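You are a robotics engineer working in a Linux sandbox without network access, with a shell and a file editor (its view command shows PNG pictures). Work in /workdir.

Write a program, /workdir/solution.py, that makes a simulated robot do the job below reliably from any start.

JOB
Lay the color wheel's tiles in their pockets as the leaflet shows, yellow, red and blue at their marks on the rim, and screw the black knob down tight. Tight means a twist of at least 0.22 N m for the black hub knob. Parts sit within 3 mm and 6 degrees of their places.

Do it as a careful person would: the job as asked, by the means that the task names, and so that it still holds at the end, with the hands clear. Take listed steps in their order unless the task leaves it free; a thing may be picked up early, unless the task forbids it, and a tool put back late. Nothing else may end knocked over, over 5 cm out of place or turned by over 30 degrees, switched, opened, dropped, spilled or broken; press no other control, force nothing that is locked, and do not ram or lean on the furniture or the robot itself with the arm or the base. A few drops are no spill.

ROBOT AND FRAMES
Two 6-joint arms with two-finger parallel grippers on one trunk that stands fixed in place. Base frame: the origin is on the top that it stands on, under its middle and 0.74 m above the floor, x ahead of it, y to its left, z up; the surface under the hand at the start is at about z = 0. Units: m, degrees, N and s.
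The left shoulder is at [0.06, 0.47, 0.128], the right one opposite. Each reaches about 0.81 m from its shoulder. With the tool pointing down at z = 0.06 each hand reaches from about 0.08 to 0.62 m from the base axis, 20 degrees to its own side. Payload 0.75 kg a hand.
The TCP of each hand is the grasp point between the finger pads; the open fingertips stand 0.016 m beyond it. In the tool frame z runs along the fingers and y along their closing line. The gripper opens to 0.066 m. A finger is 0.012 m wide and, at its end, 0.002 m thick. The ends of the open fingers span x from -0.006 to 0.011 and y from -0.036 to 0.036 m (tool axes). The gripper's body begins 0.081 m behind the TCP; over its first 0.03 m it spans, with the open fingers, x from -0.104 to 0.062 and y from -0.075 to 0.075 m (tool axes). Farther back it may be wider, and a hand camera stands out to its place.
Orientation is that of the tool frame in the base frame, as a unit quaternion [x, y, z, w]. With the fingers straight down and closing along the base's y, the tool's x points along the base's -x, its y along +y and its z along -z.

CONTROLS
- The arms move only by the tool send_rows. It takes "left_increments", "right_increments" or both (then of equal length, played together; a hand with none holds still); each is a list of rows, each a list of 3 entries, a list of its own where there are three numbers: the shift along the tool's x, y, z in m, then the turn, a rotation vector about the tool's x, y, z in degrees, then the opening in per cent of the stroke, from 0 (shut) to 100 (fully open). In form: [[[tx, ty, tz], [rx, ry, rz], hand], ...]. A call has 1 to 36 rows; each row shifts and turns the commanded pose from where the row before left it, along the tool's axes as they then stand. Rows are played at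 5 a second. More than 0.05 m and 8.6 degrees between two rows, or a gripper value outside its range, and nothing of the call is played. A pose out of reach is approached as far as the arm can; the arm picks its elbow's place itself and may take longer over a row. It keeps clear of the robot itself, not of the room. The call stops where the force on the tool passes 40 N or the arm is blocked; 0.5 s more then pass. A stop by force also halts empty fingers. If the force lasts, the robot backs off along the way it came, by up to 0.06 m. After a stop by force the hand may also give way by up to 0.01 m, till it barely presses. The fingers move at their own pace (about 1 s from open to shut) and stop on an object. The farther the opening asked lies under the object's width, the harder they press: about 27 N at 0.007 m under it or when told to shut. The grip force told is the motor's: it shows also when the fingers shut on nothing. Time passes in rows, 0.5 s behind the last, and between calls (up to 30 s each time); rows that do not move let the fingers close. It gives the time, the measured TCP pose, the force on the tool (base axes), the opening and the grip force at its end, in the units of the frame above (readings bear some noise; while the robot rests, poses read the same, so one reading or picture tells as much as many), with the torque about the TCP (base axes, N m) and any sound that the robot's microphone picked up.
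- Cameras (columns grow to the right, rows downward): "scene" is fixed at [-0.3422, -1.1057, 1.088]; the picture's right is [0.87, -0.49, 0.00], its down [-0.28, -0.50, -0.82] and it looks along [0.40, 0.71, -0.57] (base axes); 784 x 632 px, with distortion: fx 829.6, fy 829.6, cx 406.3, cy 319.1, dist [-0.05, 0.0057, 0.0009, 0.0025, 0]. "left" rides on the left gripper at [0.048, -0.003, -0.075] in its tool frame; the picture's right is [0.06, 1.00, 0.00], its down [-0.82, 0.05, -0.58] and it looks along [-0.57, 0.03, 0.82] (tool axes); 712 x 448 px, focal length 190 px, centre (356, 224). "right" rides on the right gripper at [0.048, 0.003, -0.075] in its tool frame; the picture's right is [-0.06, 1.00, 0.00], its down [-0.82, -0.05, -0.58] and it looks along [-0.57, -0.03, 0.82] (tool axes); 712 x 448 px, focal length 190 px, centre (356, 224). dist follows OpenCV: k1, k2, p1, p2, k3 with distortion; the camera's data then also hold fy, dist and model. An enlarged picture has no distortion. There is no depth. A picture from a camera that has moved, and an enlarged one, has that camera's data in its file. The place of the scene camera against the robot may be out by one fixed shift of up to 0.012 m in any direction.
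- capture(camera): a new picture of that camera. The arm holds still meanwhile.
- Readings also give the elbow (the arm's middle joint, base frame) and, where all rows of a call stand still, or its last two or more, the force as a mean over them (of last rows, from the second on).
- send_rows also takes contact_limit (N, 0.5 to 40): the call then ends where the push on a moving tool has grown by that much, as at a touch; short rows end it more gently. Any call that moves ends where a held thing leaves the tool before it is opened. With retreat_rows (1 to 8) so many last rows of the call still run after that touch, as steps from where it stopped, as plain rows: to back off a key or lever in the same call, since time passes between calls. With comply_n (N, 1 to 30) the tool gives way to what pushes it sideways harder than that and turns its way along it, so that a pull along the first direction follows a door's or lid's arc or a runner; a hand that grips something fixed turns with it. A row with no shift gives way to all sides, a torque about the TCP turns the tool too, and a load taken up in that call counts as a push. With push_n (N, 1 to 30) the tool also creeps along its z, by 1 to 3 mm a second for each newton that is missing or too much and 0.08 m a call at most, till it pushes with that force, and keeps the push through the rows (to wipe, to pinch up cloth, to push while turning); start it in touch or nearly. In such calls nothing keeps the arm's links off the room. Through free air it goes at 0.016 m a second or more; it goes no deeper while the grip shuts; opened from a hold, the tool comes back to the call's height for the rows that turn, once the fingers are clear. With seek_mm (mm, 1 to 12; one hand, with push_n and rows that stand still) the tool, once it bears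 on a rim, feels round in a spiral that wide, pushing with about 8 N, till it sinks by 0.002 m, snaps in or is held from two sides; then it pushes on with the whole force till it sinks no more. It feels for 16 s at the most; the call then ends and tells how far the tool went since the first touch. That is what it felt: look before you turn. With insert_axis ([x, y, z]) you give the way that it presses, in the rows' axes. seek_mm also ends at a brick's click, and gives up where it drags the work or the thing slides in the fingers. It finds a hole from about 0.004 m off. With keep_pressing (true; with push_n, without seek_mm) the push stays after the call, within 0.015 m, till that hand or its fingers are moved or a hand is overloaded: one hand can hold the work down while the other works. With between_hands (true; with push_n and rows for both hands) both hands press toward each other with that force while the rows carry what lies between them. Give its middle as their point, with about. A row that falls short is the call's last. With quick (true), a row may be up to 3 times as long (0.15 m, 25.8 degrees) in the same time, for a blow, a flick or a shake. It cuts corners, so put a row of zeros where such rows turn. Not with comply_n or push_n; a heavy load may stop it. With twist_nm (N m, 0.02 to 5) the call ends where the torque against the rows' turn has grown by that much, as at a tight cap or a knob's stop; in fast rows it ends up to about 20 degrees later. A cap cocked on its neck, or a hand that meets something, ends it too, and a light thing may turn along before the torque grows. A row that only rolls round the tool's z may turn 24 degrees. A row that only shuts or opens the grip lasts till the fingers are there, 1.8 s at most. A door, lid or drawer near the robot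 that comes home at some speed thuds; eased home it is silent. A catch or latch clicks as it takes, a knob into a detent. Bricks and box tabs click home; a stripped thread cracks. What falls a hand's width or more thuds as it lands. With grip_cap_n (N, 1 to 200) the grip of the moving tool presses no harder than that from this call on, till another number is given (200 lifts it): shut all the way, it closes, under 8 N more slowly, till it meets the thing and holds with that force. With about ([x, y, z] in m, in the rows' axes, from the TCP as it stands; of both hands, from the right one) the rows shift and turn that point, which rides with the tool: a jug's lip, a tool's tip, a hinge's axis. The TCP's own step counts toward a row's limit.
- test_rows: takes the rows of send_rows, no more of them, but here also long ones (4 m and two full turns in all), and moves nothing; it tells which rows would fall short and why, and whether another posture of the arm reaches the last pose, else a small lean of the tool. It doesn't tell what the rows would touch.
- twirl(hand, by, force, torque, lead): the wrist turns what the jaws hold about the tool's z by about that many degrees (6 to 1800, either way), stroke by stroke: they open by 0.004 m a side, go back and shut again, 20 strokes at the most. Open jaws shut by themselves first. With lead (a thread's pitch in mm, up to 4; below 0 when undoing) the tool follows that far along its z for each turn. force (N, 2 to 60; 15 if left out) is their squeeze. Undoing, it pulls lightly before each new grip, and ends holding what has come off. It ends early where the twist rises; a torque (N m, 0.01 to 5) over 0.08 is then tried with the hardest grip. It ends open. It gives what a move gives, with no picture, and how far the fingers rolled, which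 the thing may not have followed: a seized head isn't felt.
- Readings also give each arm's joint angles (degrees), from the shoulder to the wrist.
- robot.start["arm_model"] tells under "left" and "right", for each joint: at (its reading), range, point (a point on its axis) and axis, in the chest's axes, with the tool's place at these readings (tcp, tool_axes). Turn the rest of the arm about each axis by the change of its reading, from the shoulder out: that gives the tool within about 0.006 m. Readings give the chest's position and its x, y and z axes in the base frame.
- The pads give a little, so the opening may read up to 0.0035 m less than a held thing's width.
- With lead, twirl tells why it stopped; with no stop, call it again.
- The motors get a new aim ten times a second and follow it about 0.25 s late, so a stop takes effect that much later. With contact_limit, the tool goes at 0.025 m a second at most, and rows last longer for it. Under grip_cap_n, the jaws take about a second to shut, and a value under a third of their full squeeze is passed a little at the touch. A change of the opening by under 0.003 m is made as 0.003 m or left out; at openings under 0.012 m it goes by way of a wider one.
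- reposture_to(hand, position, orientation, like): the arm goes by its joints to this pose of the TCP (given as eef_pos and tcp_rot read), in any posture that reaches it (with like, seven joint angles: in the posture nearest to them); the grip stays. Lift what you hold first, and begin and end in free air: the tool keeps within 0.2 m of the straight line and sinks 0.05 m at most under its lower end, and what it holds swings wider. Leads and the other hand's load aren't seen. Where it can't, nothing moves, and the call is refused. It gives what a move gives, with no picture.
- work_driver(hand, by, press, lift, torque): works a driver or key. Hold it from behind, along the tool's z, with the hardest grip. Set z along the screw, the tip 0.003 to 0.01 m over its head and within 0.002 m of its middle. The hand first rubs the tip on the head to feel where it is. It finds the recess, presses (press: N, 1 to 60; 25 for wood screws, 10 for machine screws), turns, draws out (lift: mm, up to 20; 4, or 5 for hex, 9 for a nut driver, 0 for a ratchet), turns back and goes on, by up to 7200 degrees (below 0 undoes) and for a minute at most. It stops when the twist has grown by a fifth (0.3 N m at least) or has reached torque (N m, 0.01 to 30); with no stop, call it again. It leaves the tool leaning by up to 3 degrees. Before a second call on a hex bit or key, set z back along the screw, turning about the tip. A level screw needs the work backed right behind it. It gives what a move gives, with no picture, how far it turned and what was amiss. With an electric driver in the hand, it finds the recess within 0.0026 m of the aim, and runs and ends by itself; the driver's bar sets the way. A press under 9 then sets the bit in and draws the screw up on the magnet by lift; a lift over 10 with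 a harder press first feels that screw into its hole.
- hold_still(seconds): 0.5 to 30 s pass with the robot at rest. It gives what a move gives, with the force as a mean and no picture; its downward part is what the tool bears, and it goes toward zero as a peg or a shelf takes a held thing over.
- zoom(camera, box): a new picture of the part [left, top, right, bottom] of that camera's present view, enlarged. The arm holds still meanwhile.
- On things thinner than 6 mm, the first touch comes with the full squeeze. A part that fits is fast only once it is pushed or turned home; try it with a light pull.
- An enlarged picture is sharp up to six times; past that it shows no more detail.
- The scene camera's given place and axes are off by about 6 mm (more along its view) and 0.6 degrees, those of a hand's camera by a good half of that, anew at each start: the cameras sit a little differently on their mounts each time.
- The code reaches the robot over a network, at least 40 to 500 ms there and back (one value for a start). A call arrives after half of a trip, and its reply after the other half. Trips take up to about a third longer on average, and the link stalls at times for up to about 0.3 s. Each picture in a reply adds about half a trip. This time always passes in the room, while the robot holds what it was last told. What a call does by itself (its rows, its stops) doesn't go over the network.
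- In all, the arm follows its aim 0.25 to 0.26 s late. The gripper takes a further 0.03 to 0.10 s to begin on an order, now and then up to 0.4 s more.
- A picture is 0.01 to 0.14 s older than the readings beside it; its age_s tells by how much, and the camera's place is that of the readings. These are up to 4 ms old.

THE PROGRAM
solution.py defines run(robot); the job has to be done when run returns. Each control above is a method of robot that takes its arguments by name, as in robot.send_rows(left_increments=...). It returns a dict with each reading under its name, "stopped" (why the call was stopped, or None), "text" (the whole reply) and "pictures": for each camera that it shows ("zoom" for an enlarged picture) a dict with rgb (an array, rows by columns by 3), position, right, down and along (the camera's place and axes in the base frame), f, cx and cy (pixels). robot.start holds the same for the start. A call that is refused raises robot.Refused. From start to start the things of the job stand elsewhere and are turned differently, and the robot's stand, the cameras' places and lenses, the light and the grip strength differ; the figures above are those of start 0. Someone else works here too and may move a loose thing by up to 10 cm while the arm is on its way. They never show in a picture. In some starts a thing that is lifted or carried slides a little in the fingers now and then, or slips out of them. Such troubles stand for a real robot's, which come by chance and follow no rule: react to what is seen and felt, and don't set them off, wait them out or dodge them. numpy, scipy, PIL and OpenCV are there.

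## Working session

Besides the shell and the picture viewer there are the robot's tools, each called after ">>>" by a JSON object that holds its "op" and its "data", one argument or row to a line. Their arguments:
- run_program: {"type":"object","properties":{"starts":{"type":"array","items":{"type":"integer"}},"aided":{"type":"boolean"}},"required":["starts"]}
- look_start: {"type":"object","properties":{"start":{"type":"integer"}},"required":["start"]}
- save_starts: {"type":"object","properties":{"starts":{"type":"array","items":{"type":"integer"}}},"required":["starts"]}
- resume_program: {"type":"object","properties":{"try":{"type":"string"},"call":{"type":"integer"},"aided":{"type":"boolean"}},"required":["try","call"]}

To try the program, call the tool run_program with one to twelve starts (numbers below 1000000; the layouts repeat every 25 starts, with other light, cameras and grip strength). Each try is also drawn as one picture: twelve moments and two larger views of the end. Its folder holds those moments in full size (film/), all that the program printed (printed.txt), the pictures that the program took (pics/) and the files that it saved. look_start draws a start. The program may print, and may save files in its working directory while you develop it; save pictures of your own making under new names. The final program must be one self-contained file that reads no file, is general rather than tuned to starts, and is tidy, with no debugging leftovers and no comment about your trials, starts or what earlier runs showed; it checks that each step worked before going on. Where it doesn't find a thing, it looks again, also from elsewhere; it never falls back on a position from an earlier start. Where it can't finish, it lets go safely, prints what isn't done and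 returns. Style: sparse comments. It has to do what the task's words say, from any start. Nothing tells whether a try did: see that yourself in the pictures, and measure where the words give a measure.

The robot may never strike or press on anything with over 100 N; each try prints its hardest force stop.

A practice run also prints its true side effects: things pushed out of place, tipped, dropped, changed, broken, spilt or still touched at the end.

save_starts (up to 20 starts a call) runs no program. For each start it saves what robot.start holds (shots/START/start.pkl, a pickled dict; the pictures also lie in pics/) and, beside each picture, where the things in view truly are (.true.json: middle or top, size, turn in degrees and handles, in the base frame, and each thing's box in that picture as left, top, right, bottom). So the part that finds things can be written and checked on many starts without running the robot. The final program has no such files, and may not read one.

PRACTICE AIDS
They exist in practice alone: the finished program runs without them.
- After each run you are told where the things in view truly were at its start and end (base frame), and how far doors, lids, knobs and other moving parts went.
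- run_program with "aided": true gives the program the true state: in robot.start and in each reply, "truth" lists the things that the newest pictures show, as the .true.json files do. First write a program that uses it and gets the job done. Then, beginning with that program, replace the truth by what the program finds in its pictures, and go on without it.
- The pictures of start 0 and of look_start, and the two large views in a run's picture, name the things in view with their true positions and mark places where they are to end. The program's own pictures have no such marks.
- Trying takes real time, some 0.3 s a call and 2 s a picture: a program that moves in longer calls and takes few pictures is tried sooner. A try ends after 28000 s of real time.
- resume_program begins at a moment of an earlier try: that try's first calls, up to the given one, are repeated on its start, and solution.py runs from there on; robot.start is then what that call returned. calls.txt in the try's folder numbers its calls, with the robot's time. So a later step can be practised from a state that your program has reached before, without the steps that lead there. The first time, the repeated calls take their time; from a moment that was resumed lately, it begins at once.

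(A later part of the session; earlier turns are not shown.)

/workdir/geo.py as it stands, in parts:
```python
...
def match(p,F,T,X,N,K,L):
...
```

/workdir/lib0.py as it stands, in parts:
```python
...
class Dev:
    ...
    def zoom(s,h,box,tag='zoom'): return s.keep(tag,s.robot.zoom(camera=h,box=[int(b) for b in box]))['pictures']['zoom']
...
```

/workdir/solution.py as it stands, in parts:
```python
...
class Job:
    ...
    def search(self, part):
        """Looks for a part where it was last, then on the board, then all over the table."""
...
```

```bash
cd /workdir && sed -n 520,1080p solution.py
```

```text
    return np.where(score[at] > 1, steps[at[1] + 1] + fine, np.nan)


@dataclass
class Fit:
    pose: np.ndarray
    tried: int = 0  # edge points in view
    agreed: int = 0  # those that the picture bears out
    information: np.ndarray = None

    @property
    def share(self):
        return self.agreed / max(self.tried, 1)


def likeliest(measure, prior, sigma, span):
    """Of many poses scattered about the prior, the one whose edges lie on most contrast."""
    found = measure(prior, span)
    if not found:
        return prior
    jacobian = np.vstack([part[0] for part in found]) * sigma
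    score = np.vstack([np.clip(contrast * weight, 0, 5) for _, contrast, weight in found])
    score = np.pad(cv2.GaussianBlur(score, (0, 0), 1.0, sigmaY=0.01), ((0, 0), (1, 1)))
    random, best = np.random.default_rng(0), np.zeros((1, 6))
    for scatter, keep in ((1.3, 60), (0.5, 30), (0.2, 1)):
        trials = np.vstack([best, np.resize(best, (2400, 6)) + scatter * random.normal(size=(2400, 6))])
        at = np.clip(np.int32(2 * (trials @ jacobian.T + span) + 3.5), 0, score.shape[1] - 1)
        total = score[np.arange(len(score)), at].sum(1) - 2 * (trials ** 2).sum(1)
        best = trials[np.argsort(-total)[:keep]]
    return prior @ nudge(best[0] * sigma)


def fit_edges(measure, prior, sigma, spans, start=None):
    """Moves a pose till the edges that measure(pose, span) looks for match the picture."""
    fit = Fit(prior if start is None else start)
    for span in spans:
        found = measure(fit.pose, span)
        if not found:
            return Fit(fit.pose)
        jacobian = np.vstack([part[0] for part in found])
        offsets = np.concatenate([peaks(*part[1:], span) for part in found])
        valid = ~np.isnan(offsets)
        jacobian, offsets = jacobian[valid], offsets[valid]
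        drift, step = difference(prior, fit.pose), np.zeros(6)
        for scale in np.maximum(0.45, span * np.array([0.6, 0.35, 0.2, 0.2])):
            weights = 1 / (1 + ((offsets - jacobian @ step) / scale) ** 2) / max(0.6, scale) ** 2
            information = (jacobian.T * weights) @ jacobian
            step = np.linalg.solve(information + np.diag(sigma ** -2.0),
                                   jacobian.T @ (weights * offsets) - drift / sigma ** 2)
        agreed = int((np.abs(offsets - jacobian @ step) < 1).sum())
        fit = Fit(fit.pose @ nudge(step), len(valid), agreed, information)
    return fit


def fit_mount(views):
    """Finds where the camera sits on the hand from the outline of the fingers."""
    nominal = views[0].arm.nominal_mount
    to_camera = invert(nominal)
    shares = [np.linspace(0.2, 0.95, 14), np.linspace(0.2, 0.8, 5), np.linspace(0.03, 0.8, 16)]
    line = np.vstack([a + s[:, None] * (b - a) for (a, b), s in zip(FINGER_EDGES, shares)])
    along = np.repeat(np.diff(FINGER_EDGES, axis=1)[:, 0], [len(s) for s in shares], 0)
    outward = np.repeat([[1, 0, 0.3], [0, -1, 0], [0, -1, 0]], [len(s) for s in shares], 0)
    darks = [-np.log(view.rgb.max(2) + 40) for view in views]

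    def measure(pose, span):
        found = []
        for view, dark in zip(views, darks):
            for side in (-1, 1):
                out, on = ((v * [1, side, 1]) @ nominal[:3, :3] for v in (outward, along))
                points = transform(to_camera, view.fingers(line, side))
                found += Edges(view, pose, points, out, np.ones_like(dark), span, on).falling(dark, 0.06)
        return found

    sigma = np.r_[[4 * MM] * 3, [0.35 * DEG] * 3]
    starts = [nudge(6 * MM * np.r_[axis, 0, 0, 0]) for axis in (np.zeros(3), *np.eye(3), *-np.eye(3))]
    fits = [fit_edges(measure, np.eye(4), sigma, (14, 10, 7, 4, 3, 2, 2), start) for start in starts]
    return nominal @ invert(max(fits, key=lambda fit: fit.agreed).pose)


@lru_cache(None)
def tile_corners(ring):
    inner, outer, peg = RINGS[ring]
    arcs = []
    for radius, way in ((outer, 1), (inner, -1)):
        half = 30 * DEG - np.arcsin(TILE_GAP / radius)
        arcs.append(radius * directions(way * np.linspace(-half, half, 2 + int(half * radius / 0.002))))
    sides = [np.linspace(a[-1], b[0], 20)[1:-1] for a, b in (arcs, arcs[::-1])]
    return np.vstack([arcs[0], sides[0], arcs[1], sides[1]]) - [peg, 0, 0]


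@lru_cache(None)
def tile_edge(ring):
    corners = tile_corners(ring)
    along = np.roll(corners, -1, 0) - corners
    outward = np.cross(along, UP) / np.linalg.norm(along, axis=1)[:, None]
    return corners + along / 2 + TILE_TOP * UP, outward


def measure_tile(view, seen, tile, free, span, sunk, place=np.eye(4)):
    """Looks for a tile's outline: that of its top and side, or of the top alone if it is sunk."""
    points, outward = tile_edge(tile.ring)
    edges = Edges(view, seen, transform(place, points), outward @ place[:3, :3].T, free, span)
    if not len(edges.uv):
        return []
    inward = view.pixels(transform(seen @ place, 0.6 * points + 0.4 * TILE_TOP * UP))
    inward = inward[(sample(free, inward, False) > 0) & (sample(view.shows(tile.colour), inward, False) > 0)]
    if len(inward) < 4:
        return [(edges.jacobian, 0 * edges.fall(view.light), 0.0)]
    face, tint = (np.median(sample(image, inward), axis=0) for image in (view.rgb, view.chroma))
    level = np.linalg.norm(face) + 20

    def tinted(shift):
        chroma = edges.profile(view.chroma, shift)
        along, across = chroma @ tint / (tint @ tint), chroma @ [tint[1], -tint[0]] / (tint @ tint)
        return np.clip(1.4 * np.minimum(along, 2.2 - along) - 1.3 * np.abs(across), 0, 1)

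    def contrast(shift):
        return np.sqrt(np.linalg.norm(edges.fall(view.rgb, shift), axis=2) / level) / 0.1

    if sunk:
        unlike = np.linalg.norm(edges.profile(view.rgb, -2.0) - face, axis=2) / level
        return [(edges.jacobian, contrast(0.0), tinted(-2.5) / (1 + (unlike / 0.25) ** 2))]
    side = np.maximum(0, -TILE_TOP * edges.gain @ place[:3, 2])
    lit = np.clip(2 * np.linalg.norm(edges.profile(view.rgb, side - 1.8), axis=2) / level - 0.5, 0, 1)
    weight = tinted(-2.0) * (0.15 + 0.45 * lit + 0.4 * tinted(side - 1.8)) * (1 - 0.5 * tinted(side + 2))
    return [(edges.jacobian, 0.4 * contrast(0.0) + 0.6 * contrast(side), weight)]


def fit_tile(views, tile, prior, sigma, span=8, sunk=False):
    def measure(pose, span):
        return [part for view, camera in zip(views, cameras) for part in measure_tile(
            view, camera @ pose, tile, view.clear_of([(tile, pose)], pegs_only=True), span, sunk)]

    cameras = [invert(view.camera) for view in views]
    return fit_edges(measure, prior, sigma, (3, 2, 2), likeliest(measure, prior, sigma, span))


@lru_cache(None)
def tile_stencils(ring):
    """A tile at each 10 degrees in 2 mm cells: positive inside, negative in a band around."""
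    stencils = []
    for angle in np.arange(36) * 10 * DEG:
        inside = np.zeros((67, 67), np.uint8)
        corners = (tile_corners(ring) @ rot_z(angle).T)[:, :2] / 0.002 + 33
        cv2.fillPoly(inside, [np.int32(np.round(corners * 16))], 1, shift=4)
        band = cv2.dilate(inside, cv2.getStructuringElement(cv2.MORPH_ELLIPSE, (9, 9))) - inside
        stencils.append(np.float32(inside / inside.sum() - band / band.sum()) / 2)
    return stencils


def tile_guesses(view, colour, rings, z, free):
    """For each patch of this colour, the likeliest (score, ring, pose) of a tile lying at z."""
    shown = view.shows(colour) & free
    signed = np.float32((2.0 * shown - 1) * free)
    _, _, stats, middles = cv2.connectedComponentsWithStats(np.uint8(shown))
    for area, middle in zip(stats[1:, 4], middles[1:]):
        spot = view.ground(middle, z + 0.006) if area > 40 else None
        if spot is None or area * (transform(invert(view.camera), spot)[2] / view.f) ** 2 < 2e-4:
            continue
        cells = grid(spot, 0.096, 0.002, z + 0.006)
        patch, guesses = sample(signed, view.project(cells)), []
        for ring in rings:
            matches = [cv2.minMaxLoc(cv2.matchTemplate(patch, stencil, cv2.TM_CCORR))[1::2]
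                       for stencil in tile_stencils(ring)]
            for k, (score, (i, j)) in enumerate(matches):
                if score >= max(matches[k - 1][0], matches[(k + 1) % 36][0], 0.35):
                    guesses.append((score, ring, flat(*cells[j + 33, i + 33, :2], z, k * 10 * DEG)))
        guesses.sort(key=lambda guess: -guess[0])
        yield [guess for guess in guesses[:4] if guess[0] > guesses[0][0] - 0.15]


def silhouette(points, outward, section, eye):
    """Moves each point to that corner of the (outward, z) section which the eye sees outermost."""
    section = np.array(section)
    ahead = ((eye - points) * outward).sum(1)
    corner = section[np.argmax((section[:, 0] - ahead[:, None]) / (eye[2] - section[:, 1]), 1)]
    return points + outward * corner[:, :1] + UP * corner[:, 1:]


@lru_cache(None)
def rib_lines():
    points, outward = [], []
    for sector in np.arange(6) * 60 * DEG:
        spoke, across = directions(sector + DEG * np.array([30, 120]))
        radii = np.r_[np.linspace(23, 43, 4), np.linspace(59, 78, 4), np.linspace(94, 112, 4)] * MM
        for side in (-1, 1):
            points.append(radii[:, None] * spoke)
            outward.append(np.tile(side * across, (len(radii), 1)))
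            for radius, half in zip(RIB_RADII, (20, 24)):
                rays = directions(sector + np.linspace(-half, half, 8) * DEG)
                points.append(radius * rays)
                outward.append(side * rays)
    return np.vstack(points), np.vstack(outward)


def fit_board(view, prior, sigma, spans, laid=(), others=()):
    """Fits the ribs, the rim and the tiles laid; others are (part, pose) pairs in the way."""
    ribs, rib_sides = rib_lines()
    rays = directions(np.arange(180) * 2 * DEG)
    camera, dark = invert(view.camera), -view.light

    def measure(pose, span):
        seen = camera @ pose
        eye = invert(seen)[:3, 3]
        lying = [(tile, pose @ tile.seat) for tile in laid]
        free = view.clear_of(lying + list(others))
        rib = silhouette(ribs, rib_sides, [(0.0015, FLOOR), (0.0015, 0.0228), (0.0003, RIB_TOP)], eye)
        hub = silhouette(HUB_RADIUS * rays[::10], rays[::10],
                         [(0, FLOOR), (0, 0.0235), (-0.002, 0.0262)], eye)
        wall = silhouette(BOARD_RADIUS * rays, rays, [(0, 0), (0, RIM_TOP)], eye)
        rim = np.vstack([BOARD_RADIUS * rays, RIM_RADIUS * rays]) + RIM_TOP * UP
        found = []
        for points, outward, image in ((np.vstack([rib, hub]), np.vstack([rib_sides, rays[::10]]), dark),
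                                       (wall, rays, view.wood / 4),
                                       (rim, np.vstack([rays, -rays]), view.light)):
            found += Edges(view, seen, points, outward, free, span).falling(image)
        if len(laid) > 6:
            free = view.clear_of(lying, pegs_only=True) & view.clear_of(others)
            for tile in laid:
                found += measure_tile(view, seen, tile, free, span, True, tile.seat)
        return found

    return fit_edges(measure, prior, sigma, spans)


def mark_scores(view, pose, yaws):
    """How well the rim's three marks show for each further turn of the board."""
    total = 0
    for colour in MARKS:
        angles = yaws[:, None] + (SECTORS[colour] + np.linspace(-5, 5, 5)) * DEG
        points = np.stack([r * directions(angles) for r in (0.125, 0.130, 0.135)], 1) + RIM_TOP * UP
        shown = np.float32(view.shows(colour) * view.free)
        total = total + sample(shown, view.project(points, pose)).mean((1, 2))
    return total


def find_board(view, rough=False, laid=(), others=()):
    """Searches the whole picture for the board; rough allows for a camera some degrees askew."""
    cells = grid((0.35, 0.15), 0.44, 0.004, RIM_TOP)
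    radius = np.linalg.norm(grid((0, 0), 0.168, 0.004, 0), axis=2)
    rim, around = np.float32(np.abs(radius - 0.129) < 0.008), np.float32(np.abs(radius - 0.156) < 0.012)
    free, pivot, guesses = np.float32(view.free), frame(None, view.tool[:3, 3]), []
    for lean in [(x, y, 0) for x in (-4, 0, 4) for y in (-4, 0, 4)] if rough else [(0, 0, 0)]:
        askew = pivot @ frame(rot(DEG * np.array(lean))) @ invert(pivot)
        uv = view.project(cells, askew)
        wood, valid = sample(view.wood * free, uv), sample(free, uv)
        inner, outer = (cv2.filter2D(wood, -1, ring, borderType=0)
                        / (cv2.filter2D(valid, -1, ring, borderType=0) + 0.2 * ring.sum())
                        for ring in (rim, around))
        _, score, _, (i, j) = cv2.minMaxLoc(inner - outer)
        guesses.append((score, askew @ flat(*cells[j, i, :2])))
    best = None
    for _, pose in sorted(guesses, key=lambda guess: -guess[0])[:4]:
        yaws = np.arange(180) * 2 * DEG
        pose = pose @ flat(0, 0, 0, yaws[np.argmax(mark_scores(view, pose, yaws))])
        sigma = spread(20, 10, 5, 10) if rough else spread(20, 1.5, 0.3, 10)
        fit = fit_board(view, pose, sigma, (12, 8, 6, 4, 3, 2, 2), laid, others)
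        marks = mark_scores(view, fit.pose, np.arange(6) * 60 * DEG)
        if fit.share > 0.55 and fit.agreed > 100 and marks[0] >= max(0.5, marks.max()):
            best = fit if best is None or fit.agreed > best.agreed else best
    return best


@dataclass
class Leaflet:
    """The standing leaflet: the middle of its foot, x pointing behind it."""
    pose: np.ndarray
    half: float
    lean: float = 22 * DEG

    def distance(self, points):
        x, y, z = transform(invert(self.pose), points).T
        lean = self.lean - 2 * DEG
        gaps = np.array([z * np.sin(lean) - x * np.cos(lean), x - WALL - 0.03,
                         np.abs(y) - self.half, z - LEAFLET_HEIGHT])
        return np.linalg.norm(np.maximum(gaps, 0), axis=0) + np.minimum(gaps.max(0), 0)


def white_step(view, pose, points, inward):
    """For each row of points, how much whiter the picture is on their inward side."""
    total = 0
    for reach in (0.002, 0.005):
        a, b = (view.project(points + side * reach * np.array(inward), pose) for side in (1, -1))
        step = np.clip(sample(view.white, a) - sample(view.white, b), -0.25, 0.25)
        total = total + (step * sample(view.free, a, False) * sample(view.free, b, False)).mean(-1)
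    return total / 2


def foot_scores(view, pose, xs, half):
    x, y = np.meshgrid(xs, np.linspace(-half, half, 50), indexing="ij")
    return white_step(view, pose, np.dstack([x, y, 0 * x]), (1, 0, 0))


def side_scores(view, pose, ys, lean, side):
    y, up = np.meshgrid(ys, np.linspace(0.005, 0.13, 25), indexing="ij")
    return white_step(view, pose, np.dstack([up * np.sin(lean), y, up * np.cos(lean)]), (0, -side, 0))


def find_leaflet(view, board):
    """Finds the white sheet's foot behind the board, and then its two sides."""
    xs, ys, leans = np.arange(0.13, 0.32, 0.002), np.arange(0.08, 0.36, 0.002), np.arange(12, 38) * DEG
    frames = [flat(*board[:2, 3], 0, yaw * DEG) for yaw in np.arange(-15, 15.1, 0.5)]
    scores = np.array([foot_scores(view, pose, xs, 0.22) for pose in frames])
    if scores.max() < 0.08:
        return None
    i, j = np.unravel_index(scores.argmax(), scores.shape)
    foot = frames[i] @ flat(xs[j], 0)
    scores = np.array([[side_scores(view, foot, side * ys, lean, side) for side in (1, -1)]
                       for lean in leans])
    k = scores.max(2).sum(1).argmax()
    left, right = np.where(scores[k].max(1) > 0.08, ys[scores[k].argmax(1)], 0.3)
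    lean = leans[k] if scores[k].max(1).min() > 0.08 else Leaflet.lean
    return Leaflet(foot @ flat(0, (left - right) / 2), (left + right) / 2, lean)


def shift_leaflet(view, leaflet, side):
    """The leaflet moved to where this picture has its corner on that side."""
    shifts, pose = np.arange(-0.024, 0.025, 0.002), leaflet.pose
    scores = foot_scores(view, pose @ flat(0, side * (leaflet.half - 0.06)), shifts, 0.06)
    pose = pose @ flat(shifts[scores.argmax()] if scores.max() > 0.1 else 0, 0)
    scores = side_scores(view, pose, side * leaflet.half + shifts, leaflet.lean, side)
    pose = pose @ flat(0, shifts[scores.argmax()] if scores.max() > 0.1 else 0)
    return Leaflet(pose, leaflet.half, leaflet.lean)


def fit_knob(views, prior, sigma, span):
    """Fits the dark outline of the knob's flange and head."""
    rays = directions(np.arange(48) * 7.5 * DEG)
    bodies = ((FLANGE_RADIUS, 0, FLANGE_TOP), (HEAD_RADIUS, HEAD_BOTTOM, KNOB_TOP - 0.001),
              (0.009, FLANGE_TOP, HEAD_BOTTOM))

    def measure(pose, span):
        found = []
        for view in views:
            seen = invert(view.camera) @ pose
            eye = invert(seen)[:3, 3]
            for body in bodies[:2]:
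                radius, low, high = body
                points = silhouette(radius * rays, rays, [(0, low), (0, high)], eye)
                alone = np.ones(len(rays), bool)
                for other, *heights in set(bodies) - {body}:
                    for z in np.linspace(*heights, 4):
                        crossing = points + (eye - points) * ((z - points[:, 2:]) / (eye[2] - points[:, 2:]))
                        alone &= np.hypot(crossing[:, 0], crossing[:, 1]) > other + 0.001
                edges = Edges(view, seen, points[alone], rays[alone], view.free, span)
                found += edges.falling(-np.log(view.rgb.max(2) + 40), 0.06)
        return found

    return fit_edges(measure, prior, sigma, (3, 2, 2), likeliest(measure, prior, sigma, span))


def knob_guesses(view, z, free):
    """Poses of a knob standing at z under each dark patch of about its size."""
    grey = cv2.GaussianBlur(view.rgb.max(2), (0, 0), 1)
    size = 2 * int(0.035 * view.f / (view.camera[2, 3] - z)) + 1
    around = cv2.morphologyEx(grey, cv2.MORPH_CLOSE, np.ones((2 * size + 1,) * 2, np.uint8))
    dark = np.uint8((grey < 0.6 * around) & (np.linalg.norm(view.chroma, axis=2) < 0.3)) & free
    dark = cv2.morphologyEx(dark, cv2.MORPH_OPEN, np.ones((5, 5), np.uint8))
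    _, _, stats, middles = cv2.connectedComponentsWithStats(dark)
    for area, middle in zip(stats[1:, 4], middles[1:]):
        spot = view.ground(middle, z + 0.014)
        if spot is not None and 6e-4 < area * (transform(invert(view.camera), spot)[2] / view.f) ** 2 < 4e-3:
            yield flat(spot[0], spot[1], z)


def fit_arm(arm, sightings, board=None):
    """Fits the arm's errors to (view, seen, information) of the board, and gives the board's pose."""
    sigma = np.r_[[3 * DEG] * 6, 20 * MM, 20 * MM, 4 * MM, [0.7 * MM] * 3, [0.3 * DEG] * 3]
    noise = np.diag(spread(0.3, 0.5, 0.06, 0.06) ** 2)
    roots = [np.linalg.cholesky(np.linalg.inv(4 * np.linalg.inv(information) + noise)).T
             for _, _, information in sightings]

    def board_pose(x):
        return flat(x[15], x[16], 0, x[17]) if board is None else board

    def residuals(x):
        misses = [difference(arm.pose(view.q, x[:15]) @ arm.mount @ seen, board_pose(x))
                  for view, seen, _ in sightings]
        return np.concatenate([x[:15] / sigma] + [root @ miss for root, miss in zip(roots, misses)])

    first = sightings[0][0].camera @ sightings[0][1]
    start = np.r_[arm.errors, first[:2, 3], yaw_of(first)][:18 if board is None else 15]
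    x = least_squares(residuals, start, loss="soft_l1", f_scale=2, x_scale=0.01).x
    arm.errors = x[:15]
    return board_pose(x)


class Part:
    """A loose part: where it was seen, how well, and the grasps that failed on it."""

    def __init__(self):
        self.pose, self.rating, self.failed = None, 0.0, []


class Tile(Part):
    grip_point = (0.003, 0.0275)  # the peg's x in the tool, the TCP's height on it
    opening, thickness = 0.030, (0.006, 0.015)
    hover, entry, bevel, home = 0.009, 0.003, 0.0038, 0.0016  # heights over the pocket's floor
    handle, layers = circles(PEG_RADIUS, (TILE_TOP, PEG_TOP)), (0.003, 0.0055, TILE_TOP)

    def __init__(self, ring, colour):
        super().__init__()
        self.ring, self.colour, self.name = ring, colour, f"{ring} {colour} tile"
        self.pocket = flat(0, 0, 0, SECTORS[colour] * DEG) @ flat(RINGS[ring][2], 0, FLOOR)
        self.outline = tile_corners(ring)
        self.best_turn = 30 if ring == "light" else 0  # the fingers then hide least of it
        self.seat = None  # its pose on the board, once it is laid

    def fit(self, views, prior, sigma, span=8, sunk=False):
        return fit_tile(views, self, prior, sigma, span, sunk)

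    def overhang(self, miss):
        """How far a pose that misses the pocket by this much puts an edge over its wall."""
        points, outward = tile_edge(self.ring)
        return (((miss[:3] + np.cross(miss[3:] * UP, points)) * outward).sum(1)).max()


class Knob(Part):
    name, best_turn = "knob", 0
    grip_point = (0.0, 0.034)
    opening, thickness = 0.046, (0.023, 0.033)
    hover, entry, bevel, home = 0.014, 0.006, 0.003, 0.003
    pocket = flat(0, 0, THREAD_TOP)
    outline, layers = circles(FLANGE_RADIUS, [0], 24), (0, FLANGE_TOP)
    handle = circles(HEAD_RADIUS, (FLANGE_TOP, KNOB_TOP))

    def fit(self, views, prior, sigma, span=8, sunk=False):
        return fit_knob(views, prior, np.r_[sigma[:5], 1e-4], span)

    def overhang(self, miss):
        return np.hypot(miss[0], miss[1])


@lru_cache(None)
def hand_points():
    points = []
    for z, half in HAND_SECTIONS.items():
        ring = np.array([(x, y, z) for x, y in half] + [(x, -y, z) for x, y in half[::-1]])
        points += [ring + share * (np.roll(ring, -1, 0) - ring) for share in (0, 1 / 3, 2 / 3)]
    return np.vstack(points)


def wound_back(arm, point):
    """The upright tool at this point, with the wrist rolled back for a whole stroke."""
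    return frame(rot_z(bearing(point - arm.shoulder) + STROKE) @ DOWN, point)


class Job:
    def __init__(self, robot):
        self.arms = [Arm(robot, "left"), Arm(robot, "right")]
        self.active = None
        self.tiles = [Tile(ring, colour) for ring in RINGS for colour in SECTORS]
        self.knob, self.tight = Knob(), False
        self.board = None
        self.blocked = []  # outlines on the table where a part would not go down
        self.expect_leaflet(Leaflet(flat(0.46, 0), 1.0))

    def expect_leaflet(self, leaflet):
        for arm in self.arms:
            arm.leaflet = leaflet

    @property
    def laid(self):
        return [tile for tile in self.tiles if tile.seat is not None]

    def nearest_arm(self, point):
        return min(self.arms, key=lambda arm: np.linalg.norm(point - arm.shoulder))

    def by_pots(self, pose):
        return pose[1, 3] < self.board[1, 3] - POTS

    # Moving about

    def clearance(self, arm, pose):
        """The distance from the hand and its load to the leaflet, the wall, the trunk or the arm's foot."""
        points = hand_points()
        if arm.part is not None:
            points = np.vstack([points, transform(arm.held, arm.part.outline)])
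        points = transform(pose, points)
        wall = arm.leaflet.pose[0, 3] + WALL - points[:, 0]
        trunk = np.hypot(points[:, 0] + 0.01, points[:, 1]) - TRUNK_RADIUS
        foot = np.linalg.norm((points - arm.shoulder)[:, :2], axis=1) - FOOT_RADIUS
        return np.min([arm.leaflet.distance(points), wall, trunk, foot])

    def routes(self, arm, a, b):
        """Ways from a to b as lists of (share of the wrist's turn, point), simplest first."""
        leaflet = arm.leaflet.pose

        def exits(point):
            aside = point + [0, 0.025 * np.sign(point[1] - leaflet[1, 3]), 0]
            back = [min(0, leaflet[0, 3] - 0.13 - point[0]), 0, 0]
            radial = (point - arm.shoulder) * [1, 1, 0]
            if np.linalg.norm(radial) < 0.24:
                return [[], [point + radial * (0.28 / np.linalg.norm(radial) - 1)]]
            return [[], [point + back], [aside, aside + back]] if back[0] else [[]]

        hub = np.r_[arm.shoulder[:2] + [0.24, -0.25 * arm.shoulder[1]], (a[2] + b[2]) / 2]
        routes = []
        for out in exits(a):
            for home in exits(b):
                first, last = ([a] + out)[-1], ([b] + home)[-1]
                for middle in ([], [(0.5, (first + last) / 2 - [0.08, 0, 0])], [(1, first)], [(0, last)],
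                               [(0.5, hub)], [(0, hub), (1, hub)]):
                    routes.append([(0, p) for p in out] + middle + [(1, p) for p in home[::-1]])
        return sorted(routes, key=len)

    def travel(self, arm, goal, floor, width=None, step=0.045):
        """Goes to goal, no lower than floor on the way and clear of what stands tall."""
        if self.active not in (None, arm):
            self.park(self.active)
        self.active = arm
        end = arm.joints(goal)
        if arm.slack(end) < -3 * DEG or self.clearance(arm, goal) < -0.005:
            raise Trouble(f"the place is out of the {arm.side} arm's reach")
        first, last = arm.lifted(arm.q, floor), arm.lifted(end, floor)
        ends = [(arm.pose(q), self.clearance(arm, arm.pose(q))) for q in (first, last)]

        def margin(q):
            pose = arm.pose(q)
            need = min(room - 0.002 + 0.25 * np.linalg.norm((pose - near)[:3, 3]) for near, room in ends)
            return min(self.clearance(arm, pose) - min(need, 0.04), arm.slack(q) + 3 * DEG)

        best = (-np.inf, None)
        for route in self.routes(arm, *(pose[:3, 3] for pose, _ in ends)):
            stops = [first] + [arm.blend(first, last, s, p) for s, p in route] + [last]
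            path = [arm.lifted(q, floor) for a, b in zip(stops, stops[1:])
                    for q in [a] + arm.line(a, b, step)]
            best = max(best, (min(map(margin, path)), path), key=lambda item: item[0])
            if best[0] >= 0:
                break
        arm.follow(arm.line(arm.q, first, 0.015) + best[1] + arm.line(last, end, 0.015), width)

    def park(self, arm):
        self.active = None
        self.travel(arm, frame(DOWN, arm.shoulder * [1, 0.95, 0] + [0.24, 0, 0.2]), 0.11, WIDE)
        self.active = None

    def look_at(self, arm, point, height, yaw=None, lean=0):
        """A picture of a point from about this height, as nearly from above as can be."""
        yaw = yaw_of(arm.pose() @ frame(DOWN)) if yaw is None else yaw
        toward = bearing(arm.shoulder - point)
        options = [(abs(tilt - lean) + 0.15 * abs(turn) + 0.05 * abs(side), tilt, turn, side)
                   for tilt in (0, 15, 30, 45, 60) for turn in range(-180, 180, 20)
                   for side in (range(-180, 180, 45) if tilt else [0])]
        for _, tilt, turn, side in sorted(options):
            tip = rot(tilt * DEG * directions(np.array(toward + (side + 90) * DEG)))
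            pose = (frame(tip @ rot_z(yaw + turn * DEG) @ DOWN, point)
                    @ flat(0.075 * height - 0.042, 0, -height))
            if (arm.slack(arm.joints(pose)) > 4 * DEG and self.clearance(arm, pose) > 0.025
                    and pose[2, 3] > CLEAR + 0.02 + 0.0005 * tilt):
                try:
                    self.travel(arm, pose, min(0.11, pose[2, 3] - 0.03), None if arm.part else WIDE)
                except Trouble:
                    arm.anchor()
                return arm.look()
        return None

    # Looking

    def calibrate(self, arm):
        """Learns the camera's mount and the arm's errors, and at first the board's place."""
```

```bash
cd /workdir && python - <<'E'
import glob,re,collections,numpy as np
W=collections.defaultdict(list)
for f in sorted(glob.glob('runs/0*/printed.txt')):
    n=int(f[5:8])
    if n<18 or n>29: continue
    L=open(f).read().split('\n')
    cur=None
    for i,l in enumerate(L):
        m=re.match(r'(\w+ \w+ tile|knob) (left|right) ([\d.]+) turn (-?\d+) tilt (\d+)',l)
        if m: cur=(m.group(1),m.group(2),int(m.group(4)),int(m.group(5)),l)
        if l.startswith(' width') and cur and cur[0]!='knob':
            w=float(l.split()[1]); W[cur[3]].append(w)
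            if cur[3]>=30: print(f[5:17],cur[4][:90],'\n   ',L[i-1],'\n   ',l,'\n   ',L[i+1][:90])
for k in sorted(W): print(k,len(W[k]),np.percentile(W[k],[0,5,50,95,100]))
E
```

```text
019_start116 dark purple tile right 11.2 turn -180 tilt 40 [624.6 -44.8   0.0] [268.0 -32.0] t 242.0 
     pick 68 0.95 63 [ 0.4  0.2  0.4 -0.0  0.1 -0.3] [ 1.4 -0.7  1.5 -0.1  0.3 -0.1] 
     width 0.0108 19.4 [ 0.9  0.3  0.4  0.1 -0.0 -0.1] 
     set S 0 0 69 0.97 73 [-0.3 -0.1 -0.7  0.1  0.1  0.5]   | [-7.1 -5.7  5.0 -4.1  3.9  0.5] 
019_start117 dark purple tile right 7.5 turn 30 tilt 32 [ 642.4 -123.0    0.0] [244.0 -16.0] t 331.4 
     pick 67 0.97 70 [ 0.4  1.5 -1.2 -0.1 -0.1  0.6] [ 1.2 -1.3 -0.5  0.1  0.2  0.5] 
     width 0.0106 19.8 [ 0.8 -0.6  0.4  0.1 -0.0  0.2] 
     set S 0 0 68 0.93 73 [-0.3 -0.3 -0.4 -0.0  0.4 -0.7]   | [-5.5 -7.6  4.0 -6.0  2.2 -1.0] 
019_start139 dark purple tile right 8.3 turn 165 tilt 32 [589.3 -63.4   0.0] [244.0   0.0] t 124.0 
     pick 50 0.97 58 [ 0.1  0.2  0.4  0.0 -0.0  0.1] [ 1.0 -0.3  0.9 -0.1  0.0  0.2] 
     width 0.0105 25.0 [ 1.8 -1.9  1.5  0.3  0.1  0.1] 
     set S 0 0 51 0.98 63 [-0.0 -0.4 -0.9  0.1  0.3 -0.4]   | [-7.3 -8.2  4.2 -4.7  3.6 -0.4] 
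020_start106 dark purple tile right 6.9 turn 0 tilt 32 [ 595.7 -156.2    0.0] [196.0 -48.0] t 333.1 
     pick 67 1.00 77 [ 0.0  0.4 -0.0  0.1 -0.1  0.0] [ 0.5  0.2  0.1 -0.1  0.2  0.1] 
     width 0.0104 31.4 [ 2.2 -1.6  1.3  0.3  0.0  0.1] 
     set S 0 0 68 1.00 77 [-1.2 -0.0 -0.8 -0.0  0.6  0.0]   | [ -5.3 -10.8   5.2  -6.2   3.1  
022_start123 bright yellow tile left 15.8 turn -165 tilt 40 [483.8 268.6  14.2] None t 1887.5 
     pick 366 0.96 53 [-0.4  0.2 -0.2 -0.7  0.2  1.0] [-0.7  1.8  0.9  1.2  0.5  0.3] 
     width 0.0 25.6 [ 1.2  0.7  1.5 -0.4  0.3 -0.1] 
    Trying again: the bright yellow tile was missed.
022_start123 bright yellow tile left 16.3 turn -165 tilt 40 [483.8 268.4  14.0] None t 2005.5 
     pick 386 0.98 52 [-0.5  0.3 -0.2 -0.3 -0.1  0.2] [ 0.7  0.4 -0.5  0.5 -0.0 -0.2] 
     width 0.0 25.3 [ 1.9  0.2  2.5 -0.4  0.5 -0.1] 
    Trying again: the bright yellow tile was missed.
024_start214 dark purple tile right 8.3 turn 165 tilt 32 [587.7 -62.6   0.0] [252.0 -16.0] t 135.6 
     pick 50 0.97 60 [ 0.2  0.2  0.2 -0.0  0.1  0.1] [ 1.1 -1.7  0.9  0.3  0.4  0.0] 
     width 0.0104 25.9 [2.3 0.6 1.4 0.1 0.3 0.0] 
     set S 0 0 51 0.98 63 [ 0.0 -0.4 -0.3  0.3  0.5 -0.4]   | [-6.3 -6.3  4.2 -4.4  4.0 -0.3] 
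024_start216 dark purple tile right 11.0 turn -180 tilt 40 [621.2 -45.7   0.0] [276.0 -32.0] t 232.1 
     pick 62 0.97 66 [ 0.3  0.2 -0.0  0.0  0.1 -0.1] [ 0.1 -1.4  1.7  0.1 -0.0 -0.0] 
     width 0.0106 30.2 [ 2.5  1.0  1.0 -0.0  0.2 -0.1] 
      wide 0.81 0.81 [ 0.1  0.0  0.5 -0.1 -0.2  0.2]
028_start168 dark purple tile right 6.1 turn -105 tilt 32 [549.1 -54.0   0.0] None t 309.5 
     pick 68 0.96 79 [-0.2 -2.6 -1.3 -0.1 -0.1 -0.6] [ 1.0 -1.7 -1.4 -0.3  0.2 -0.5] 
     width 0.0105 32.9 [-1.3  0.5 -0.2  0.4 -0.5 -0.0] 
     set S 0 0 69 0.98 58 [-0.3 -0.6 -0.2 -0.0  0.6  0.1] | 0.90 357 [-0.8  2.0  0.7  0.1] | [
029_start239 dark purple tile right 8.4 turn 165 tilt 32 [590.8 -62.4   0.0] [252.0 -16.0] t 136.5 
     pick 55 0.96 55 [ 0.2 -0.3 -0.2 -0.0  0.0  0.1] [ 0.9 -0.1  1.4 -0.1  0.5  0.1] 
     width 0.0104 32.9 [ 0.7 -0.3 -0.3 -0.1  0.0  0.0] 
     set S 0 0 56 0.98 59 [ 0.5 -0.8 -0.3  0.2  0.5 -0.7]   | [-4.2 -7.9  4.0 -4.6  3.5 -0.6] 
0 1219 [0.     0.0104 0.0106 0.0107 0.0111]
12 178 [0.     0.0103 0.0105 0.0107 0.0108]
24 71 [0.     0.     0.0104 0.0107 0.0108]
32 6 [0.0104   0.0104   0.01045  0.010575 0.0106  ]
40 4 [0.      0.      0.0053  0.01077 0.0108 ]
```

```bash
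cd /workdir && python - <<'E'
import glob,re,collections,numpy as np
rows=[]
for f in sorted(glob.glob('runs/0*/printed.txt')):
    n=int(f[5:8])
    if n not in (18,19,20,23,24,28): continue
    L=open(f).read().split('\n')
    cur=None;first=False
    for i,l in enumerate(L):
        m=re.match(r'(\w+ \w+ tile|knob) (left|right) ([\d.]+) turn (-?\d+) tilt (\d+)',l)
        if m: cur=(m.group(1),m.group(2),int(m.group(4)),int(m.group(5)))
        if l.startswith(' width'): first=True
        if l.startswith(' set') and first:
            first=False
            v=np.array(re.search(r'\[(.*?)\]',l).group(1).split(),float)
            rows.append((f[5:17],cur,v))
V=np.array([r[2] for r in rows]); print(len(V)); print(np.percentile(V,[0,1,50,99,100],axis=0))
for r in rows:
    if abs(r[2][2])>2.2 or np.abs(r[2][3:5]).max()>4 or np.abs(r[2][:2]).max()>3: print(r)
E
cat build.sh final.sh; cp solution.py solution_final_030.py
```

```text
1067
[[ -2.2    -1.6    -4.5    -3.1    -2.3   -15.6  ]
 [ -1.6    -1.     -1.468  -1.1    -1.234  -7.034]
 [ -0.1     0.      0.      0.1     0.4     0.   ]
 [  1.4     1.      1.8     1.4     2.      3.004]
 [  2.3     2.4     4.1     2.6     2.9    14.6  ]]
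('019_start105', ('bright green tile', 'left', 0, 0), array([-1. ,  0. ,  2.4,  0.3,  1.3, -0.2]))
('019_start115', ('bright orange tile', 'right', -45, 12), array([-1.6,  1.3, -3.1, -0.3,  0.3,  0.3]))
('023_start203', ('light yellow tile', 'left', -165, 0), array([ 0.6,  0.2, -2.4,  0.5, -1.4, -0.3]))
('023_start211', ('bright purple tile', 'left', 0, 12), array([ 0.3,  0. ,  4.1, -0. ,  2.1,  0. ]))
('024_start213', ('light orange tile', 'left', -30, 0), array([-1.7, -0.4,  2.5, -0.2,  0.1, -0.9]))
('024_start220', ('dark purple tile', 'left', 0, 0), array([ 2.3, -0.1, -3.6,  0.9, -2.3, -0.2]))
('024_start220', ('light purple tile', 'left', -45, 24), array([-1. ,  0.1, -3.3,  0.1, -0.2, -0.2]))
('024_start221', ('bright orange tile', 'right', 15, 12), array([-0.1,  0.1, -4.5,  0.5,  0.1,  0.7]))
('028_start237', ('dark orange tile', 'left', -15, 0), array([-0.3,  0.2, -4. , -1.1, -2.2, -0.1]))
#!/bin/bash
cd /workdir; cat src/p1.py src/p2.py src/p3.py src/p4.py src/dev.py src/$1.py > solution.py; python -c "import solution"
#!/bin/bash
cd /workdir; cat src/p1.py src/p2.py src/p3.py src/p4.py | grep -v '#D$' > solution.py; python -c "import solution"
```

```bash
cd /workdir && cat > solution.py <<'E'
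import numpy as np
from scipy.spatial.transform import Rotation
def run(robot):
    r = robot.start
    print({k: v for k, v in r.items() if k.startswith('right') })
    robot.zoom(camera='right', box=[296, 150, 416, 240])
    R = Rotation.from_quat(r['right_tcp_rot']).as_matrix()
    up = R.T @ [0, 0, 1.0]
    for i in range(6):
        r = robot.send_rows(right_increments=[[(0.008 * up).tolist(), [0, 0, 0], 0]])
        print(r['right_eef_pos'], r['right_width'], r['right_finger_force'], r['stopped'])
        robot.zoom(camera='right', box=[296, 150, 416, 240])
E
```

```text
(no output)
```

>>> {"op": "resume_program", "data": {
  "try": "031_start316",
  "call": 198
}}

```text
start 316: the program ran to its end; ended at 452 s after 13 calls; force stops 0; side effects: none; picture: runs/033_start316/film.png
truly, at the start (base frame, m): round wheel board middle [0.382, 0.252, 0.023], turned -91.0 degrees; light yellow tile middle [0.157, 0.581, 0.012], turned -149.0 degrees; light orange tile middle [0.258, 0.071, 0.012], turned -96.0 degrees; light red tile middle [0.199, -0.057, 0.012], turned -66.0 degrees; light purple tile middle [0.281, 0.44, 0.012], turned -95.0 degrees; light blue tile middle [0.183, 0.021, 0.012], turned -97.0 degrees; light green tile middle [0.203, 0.496, 0.012], turned 118.0 degrees; bright yellow tile middle [0.426, 0.488, 0.012], turned -84.0 degrees; bright orange tile middle [0.502, 0.056, 0.012], turned -90.0 degrees; bright red tile middle [0.364, 0.448, 0.012], turned -92.0 degrees; bright purple tile middle [0.338, 0.049, 0.012], turned 51.0 degrees; bright blue tile middle [0.496, 0.452, 0.012], turned -90.0 degrees; bright green tile middle [0.418, 0.037, 0.012], turned -85.0 degrees; dark yellow tile middle [0.423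, -0.091, 0.012], turned -89.0 degrees; dark orange tile middle [0.337, 0.569, 0.012], turned -80.0 degrees; dark red tile middle [0.619, 0.561, 0.012], turned 4.0 degrees
truly, at the end (base frame, m): round wheel board middle [0.382, 0.252, 0.023], turned -91.0 degrees; light yellow tile middle [0.157, 0.581, 0.012], turned -149.0 degrees; light orange tile middle [0.258, 0.071, 0.012], turned -96.0 degrees; light red tile middle [0.199, -0.057, 0.012], turned -66.0 degrees; light purple tile middle [0.281, 0.44, 0.012], turned -95.0 degrees; light blue tile middle [0.183, 0.021, 0.012], turned -97.0 degrees; light green tile middle [0.203, 0.496, 0.012], turned 118.0 degrees; bright yellow tile middle [0.426, 0.488, 0.012], turned -84.0 degrees; bright orange tile middle [0.502, 0.056, 0.012], turned -90.0 degrees; bright red tile middle [0.364, 0.448, 0.012], turned -92.0 degrees; bright purple tile middle [0.338, 0.049, 0.012], turned 51.0 degrees; bright blue tile middle [0.496, 0.452, 0.012], turned -90.0 degrees; bright green tile middle [0.418, 0.037, 0.012], turned -85.0 degrees; dark yellow tile middle [0.48, 0.25, 0.032], turned -91.0 degrees; dark orange tile middle [0.337, 0.569, 0.012], turned -80.0 degrees; dark red tile middle [0.332, 0.167, 0.032], turned 149.0 degrees
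{'right_eef_pos': [0.6179, -0.062, 0.0287], 'right_tcp_rot': [-0.17, 0.928, 0.097, 0.318], 'right_force': [9.2, 8.1, -0.4], 'right_mean force': [9.12, 7.1, -0.55], 'right_ft_torque': [-0.06, 0.06, 0.03], 'right_width': 0.0107, 'right_finger_force': 20.8, 'right_joint angles': [38.1, 53.6, 0.0, 50.6, -11.0, 38.0, 23.7], 'right_elbow': [0.2782, -0.299, 0.258], "right joints allow a turn about the tool's z of": [150.0, -200.0]}
[0.6165, -0.0633, 0.0287] 0.0107 20.6 None
[0.6162, -0.064, 0.0352] 0.0107 21.0 None
[0.6165, -0.0639, 0.0437] 0.0107 20.8 None
[0.6159, -0.0645, 0.0462] 0.0 16.8 stopped in row 1 (right hand): the held thing left the tool; the commanded pose is now the measured one
[0.6147, -0.0659, 0.0461] 0.0 16.8 None
[0.6138, -0.0667, 0.0471] 0.0 16.6 None
```

```bash
cd /workdir && ./final.sh && cmp solution.py solution_final_030.py && echo restored; ls runs | tail -2; ls runs/$(ls runs | tail -1)/pics | tail -20
```

```text
restored
032_start324
033_start316
237_zoom.json
237_zoom.png
239_zoom.json
239_zoom.png
241_zoom.json
241_zoom.png
243_zoom.json
243_zoom.png
245_zoom.json
245_zoom.png
247_zoom.json
247_zoom.png
249_zoom.json
249_zoom.png
```

```bash
cd /workdir && python - <<'E'
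import glob, cv2, numpy as np, os
p=sorted(glob.glob('runs/033_start316/pics/*zoom.png'))
ims=[cv2.resize(cv2.imread(x),(520,390)) for x in p[:6]]
cv2.imwrite('/tmp/slip.png',np.vstack([np.hstack(ims[:3]),np.hstack(ims[3:6])]))
E
```

```text
(no output)
```

View /tmp/slip.png

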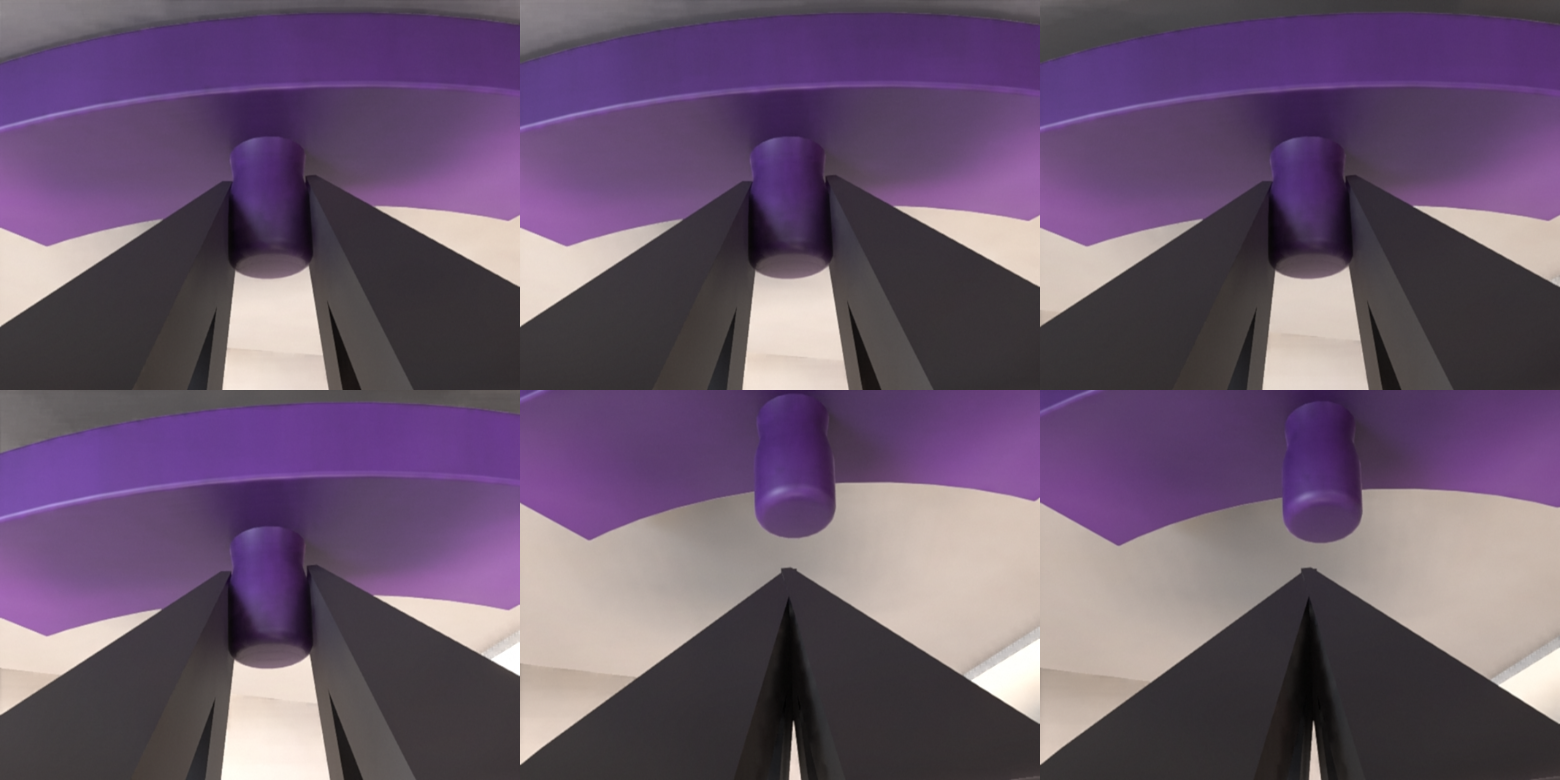

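```bash
cd /workdir && for d in runs/030_start300 runs/031_start316 runs/032_start324; do cmp solution.py $d/solution.py && echo "same as $d"; done; rm -f solution_final_030.py; grep -c "#D" solution.py; grep -n "print(" solution.py; cat runs/03[012]_*/printed.txt | sed 's/the [a-z]* [a-z]* tile/a tile/; s/row [0-9]*/row N/' | sort | uniq -c
```

```text
same as runs/030_start300
same as runs/031_start316
same as runs/032_start324
0
1464:                print(f"Trying again: {trouble}.")
1556:                        print(f"Going on without it: {trouble}.")
1570:                print(f"Trying again: {trouble}.")
1582:        print(f"Stopped: {trouble}.")
1590:    print("Not done: " + "; ".join(undone) + "." if undone else "Done.")
     25 Done.
      1 Trying again: a tile did not go down.
      9 Trying again: a tile is not where it was.
      2 Trying again: the right arm did not get there (stopped in row N (right hand): the held thing left the tool; the commanded pose is now the measured one).
```

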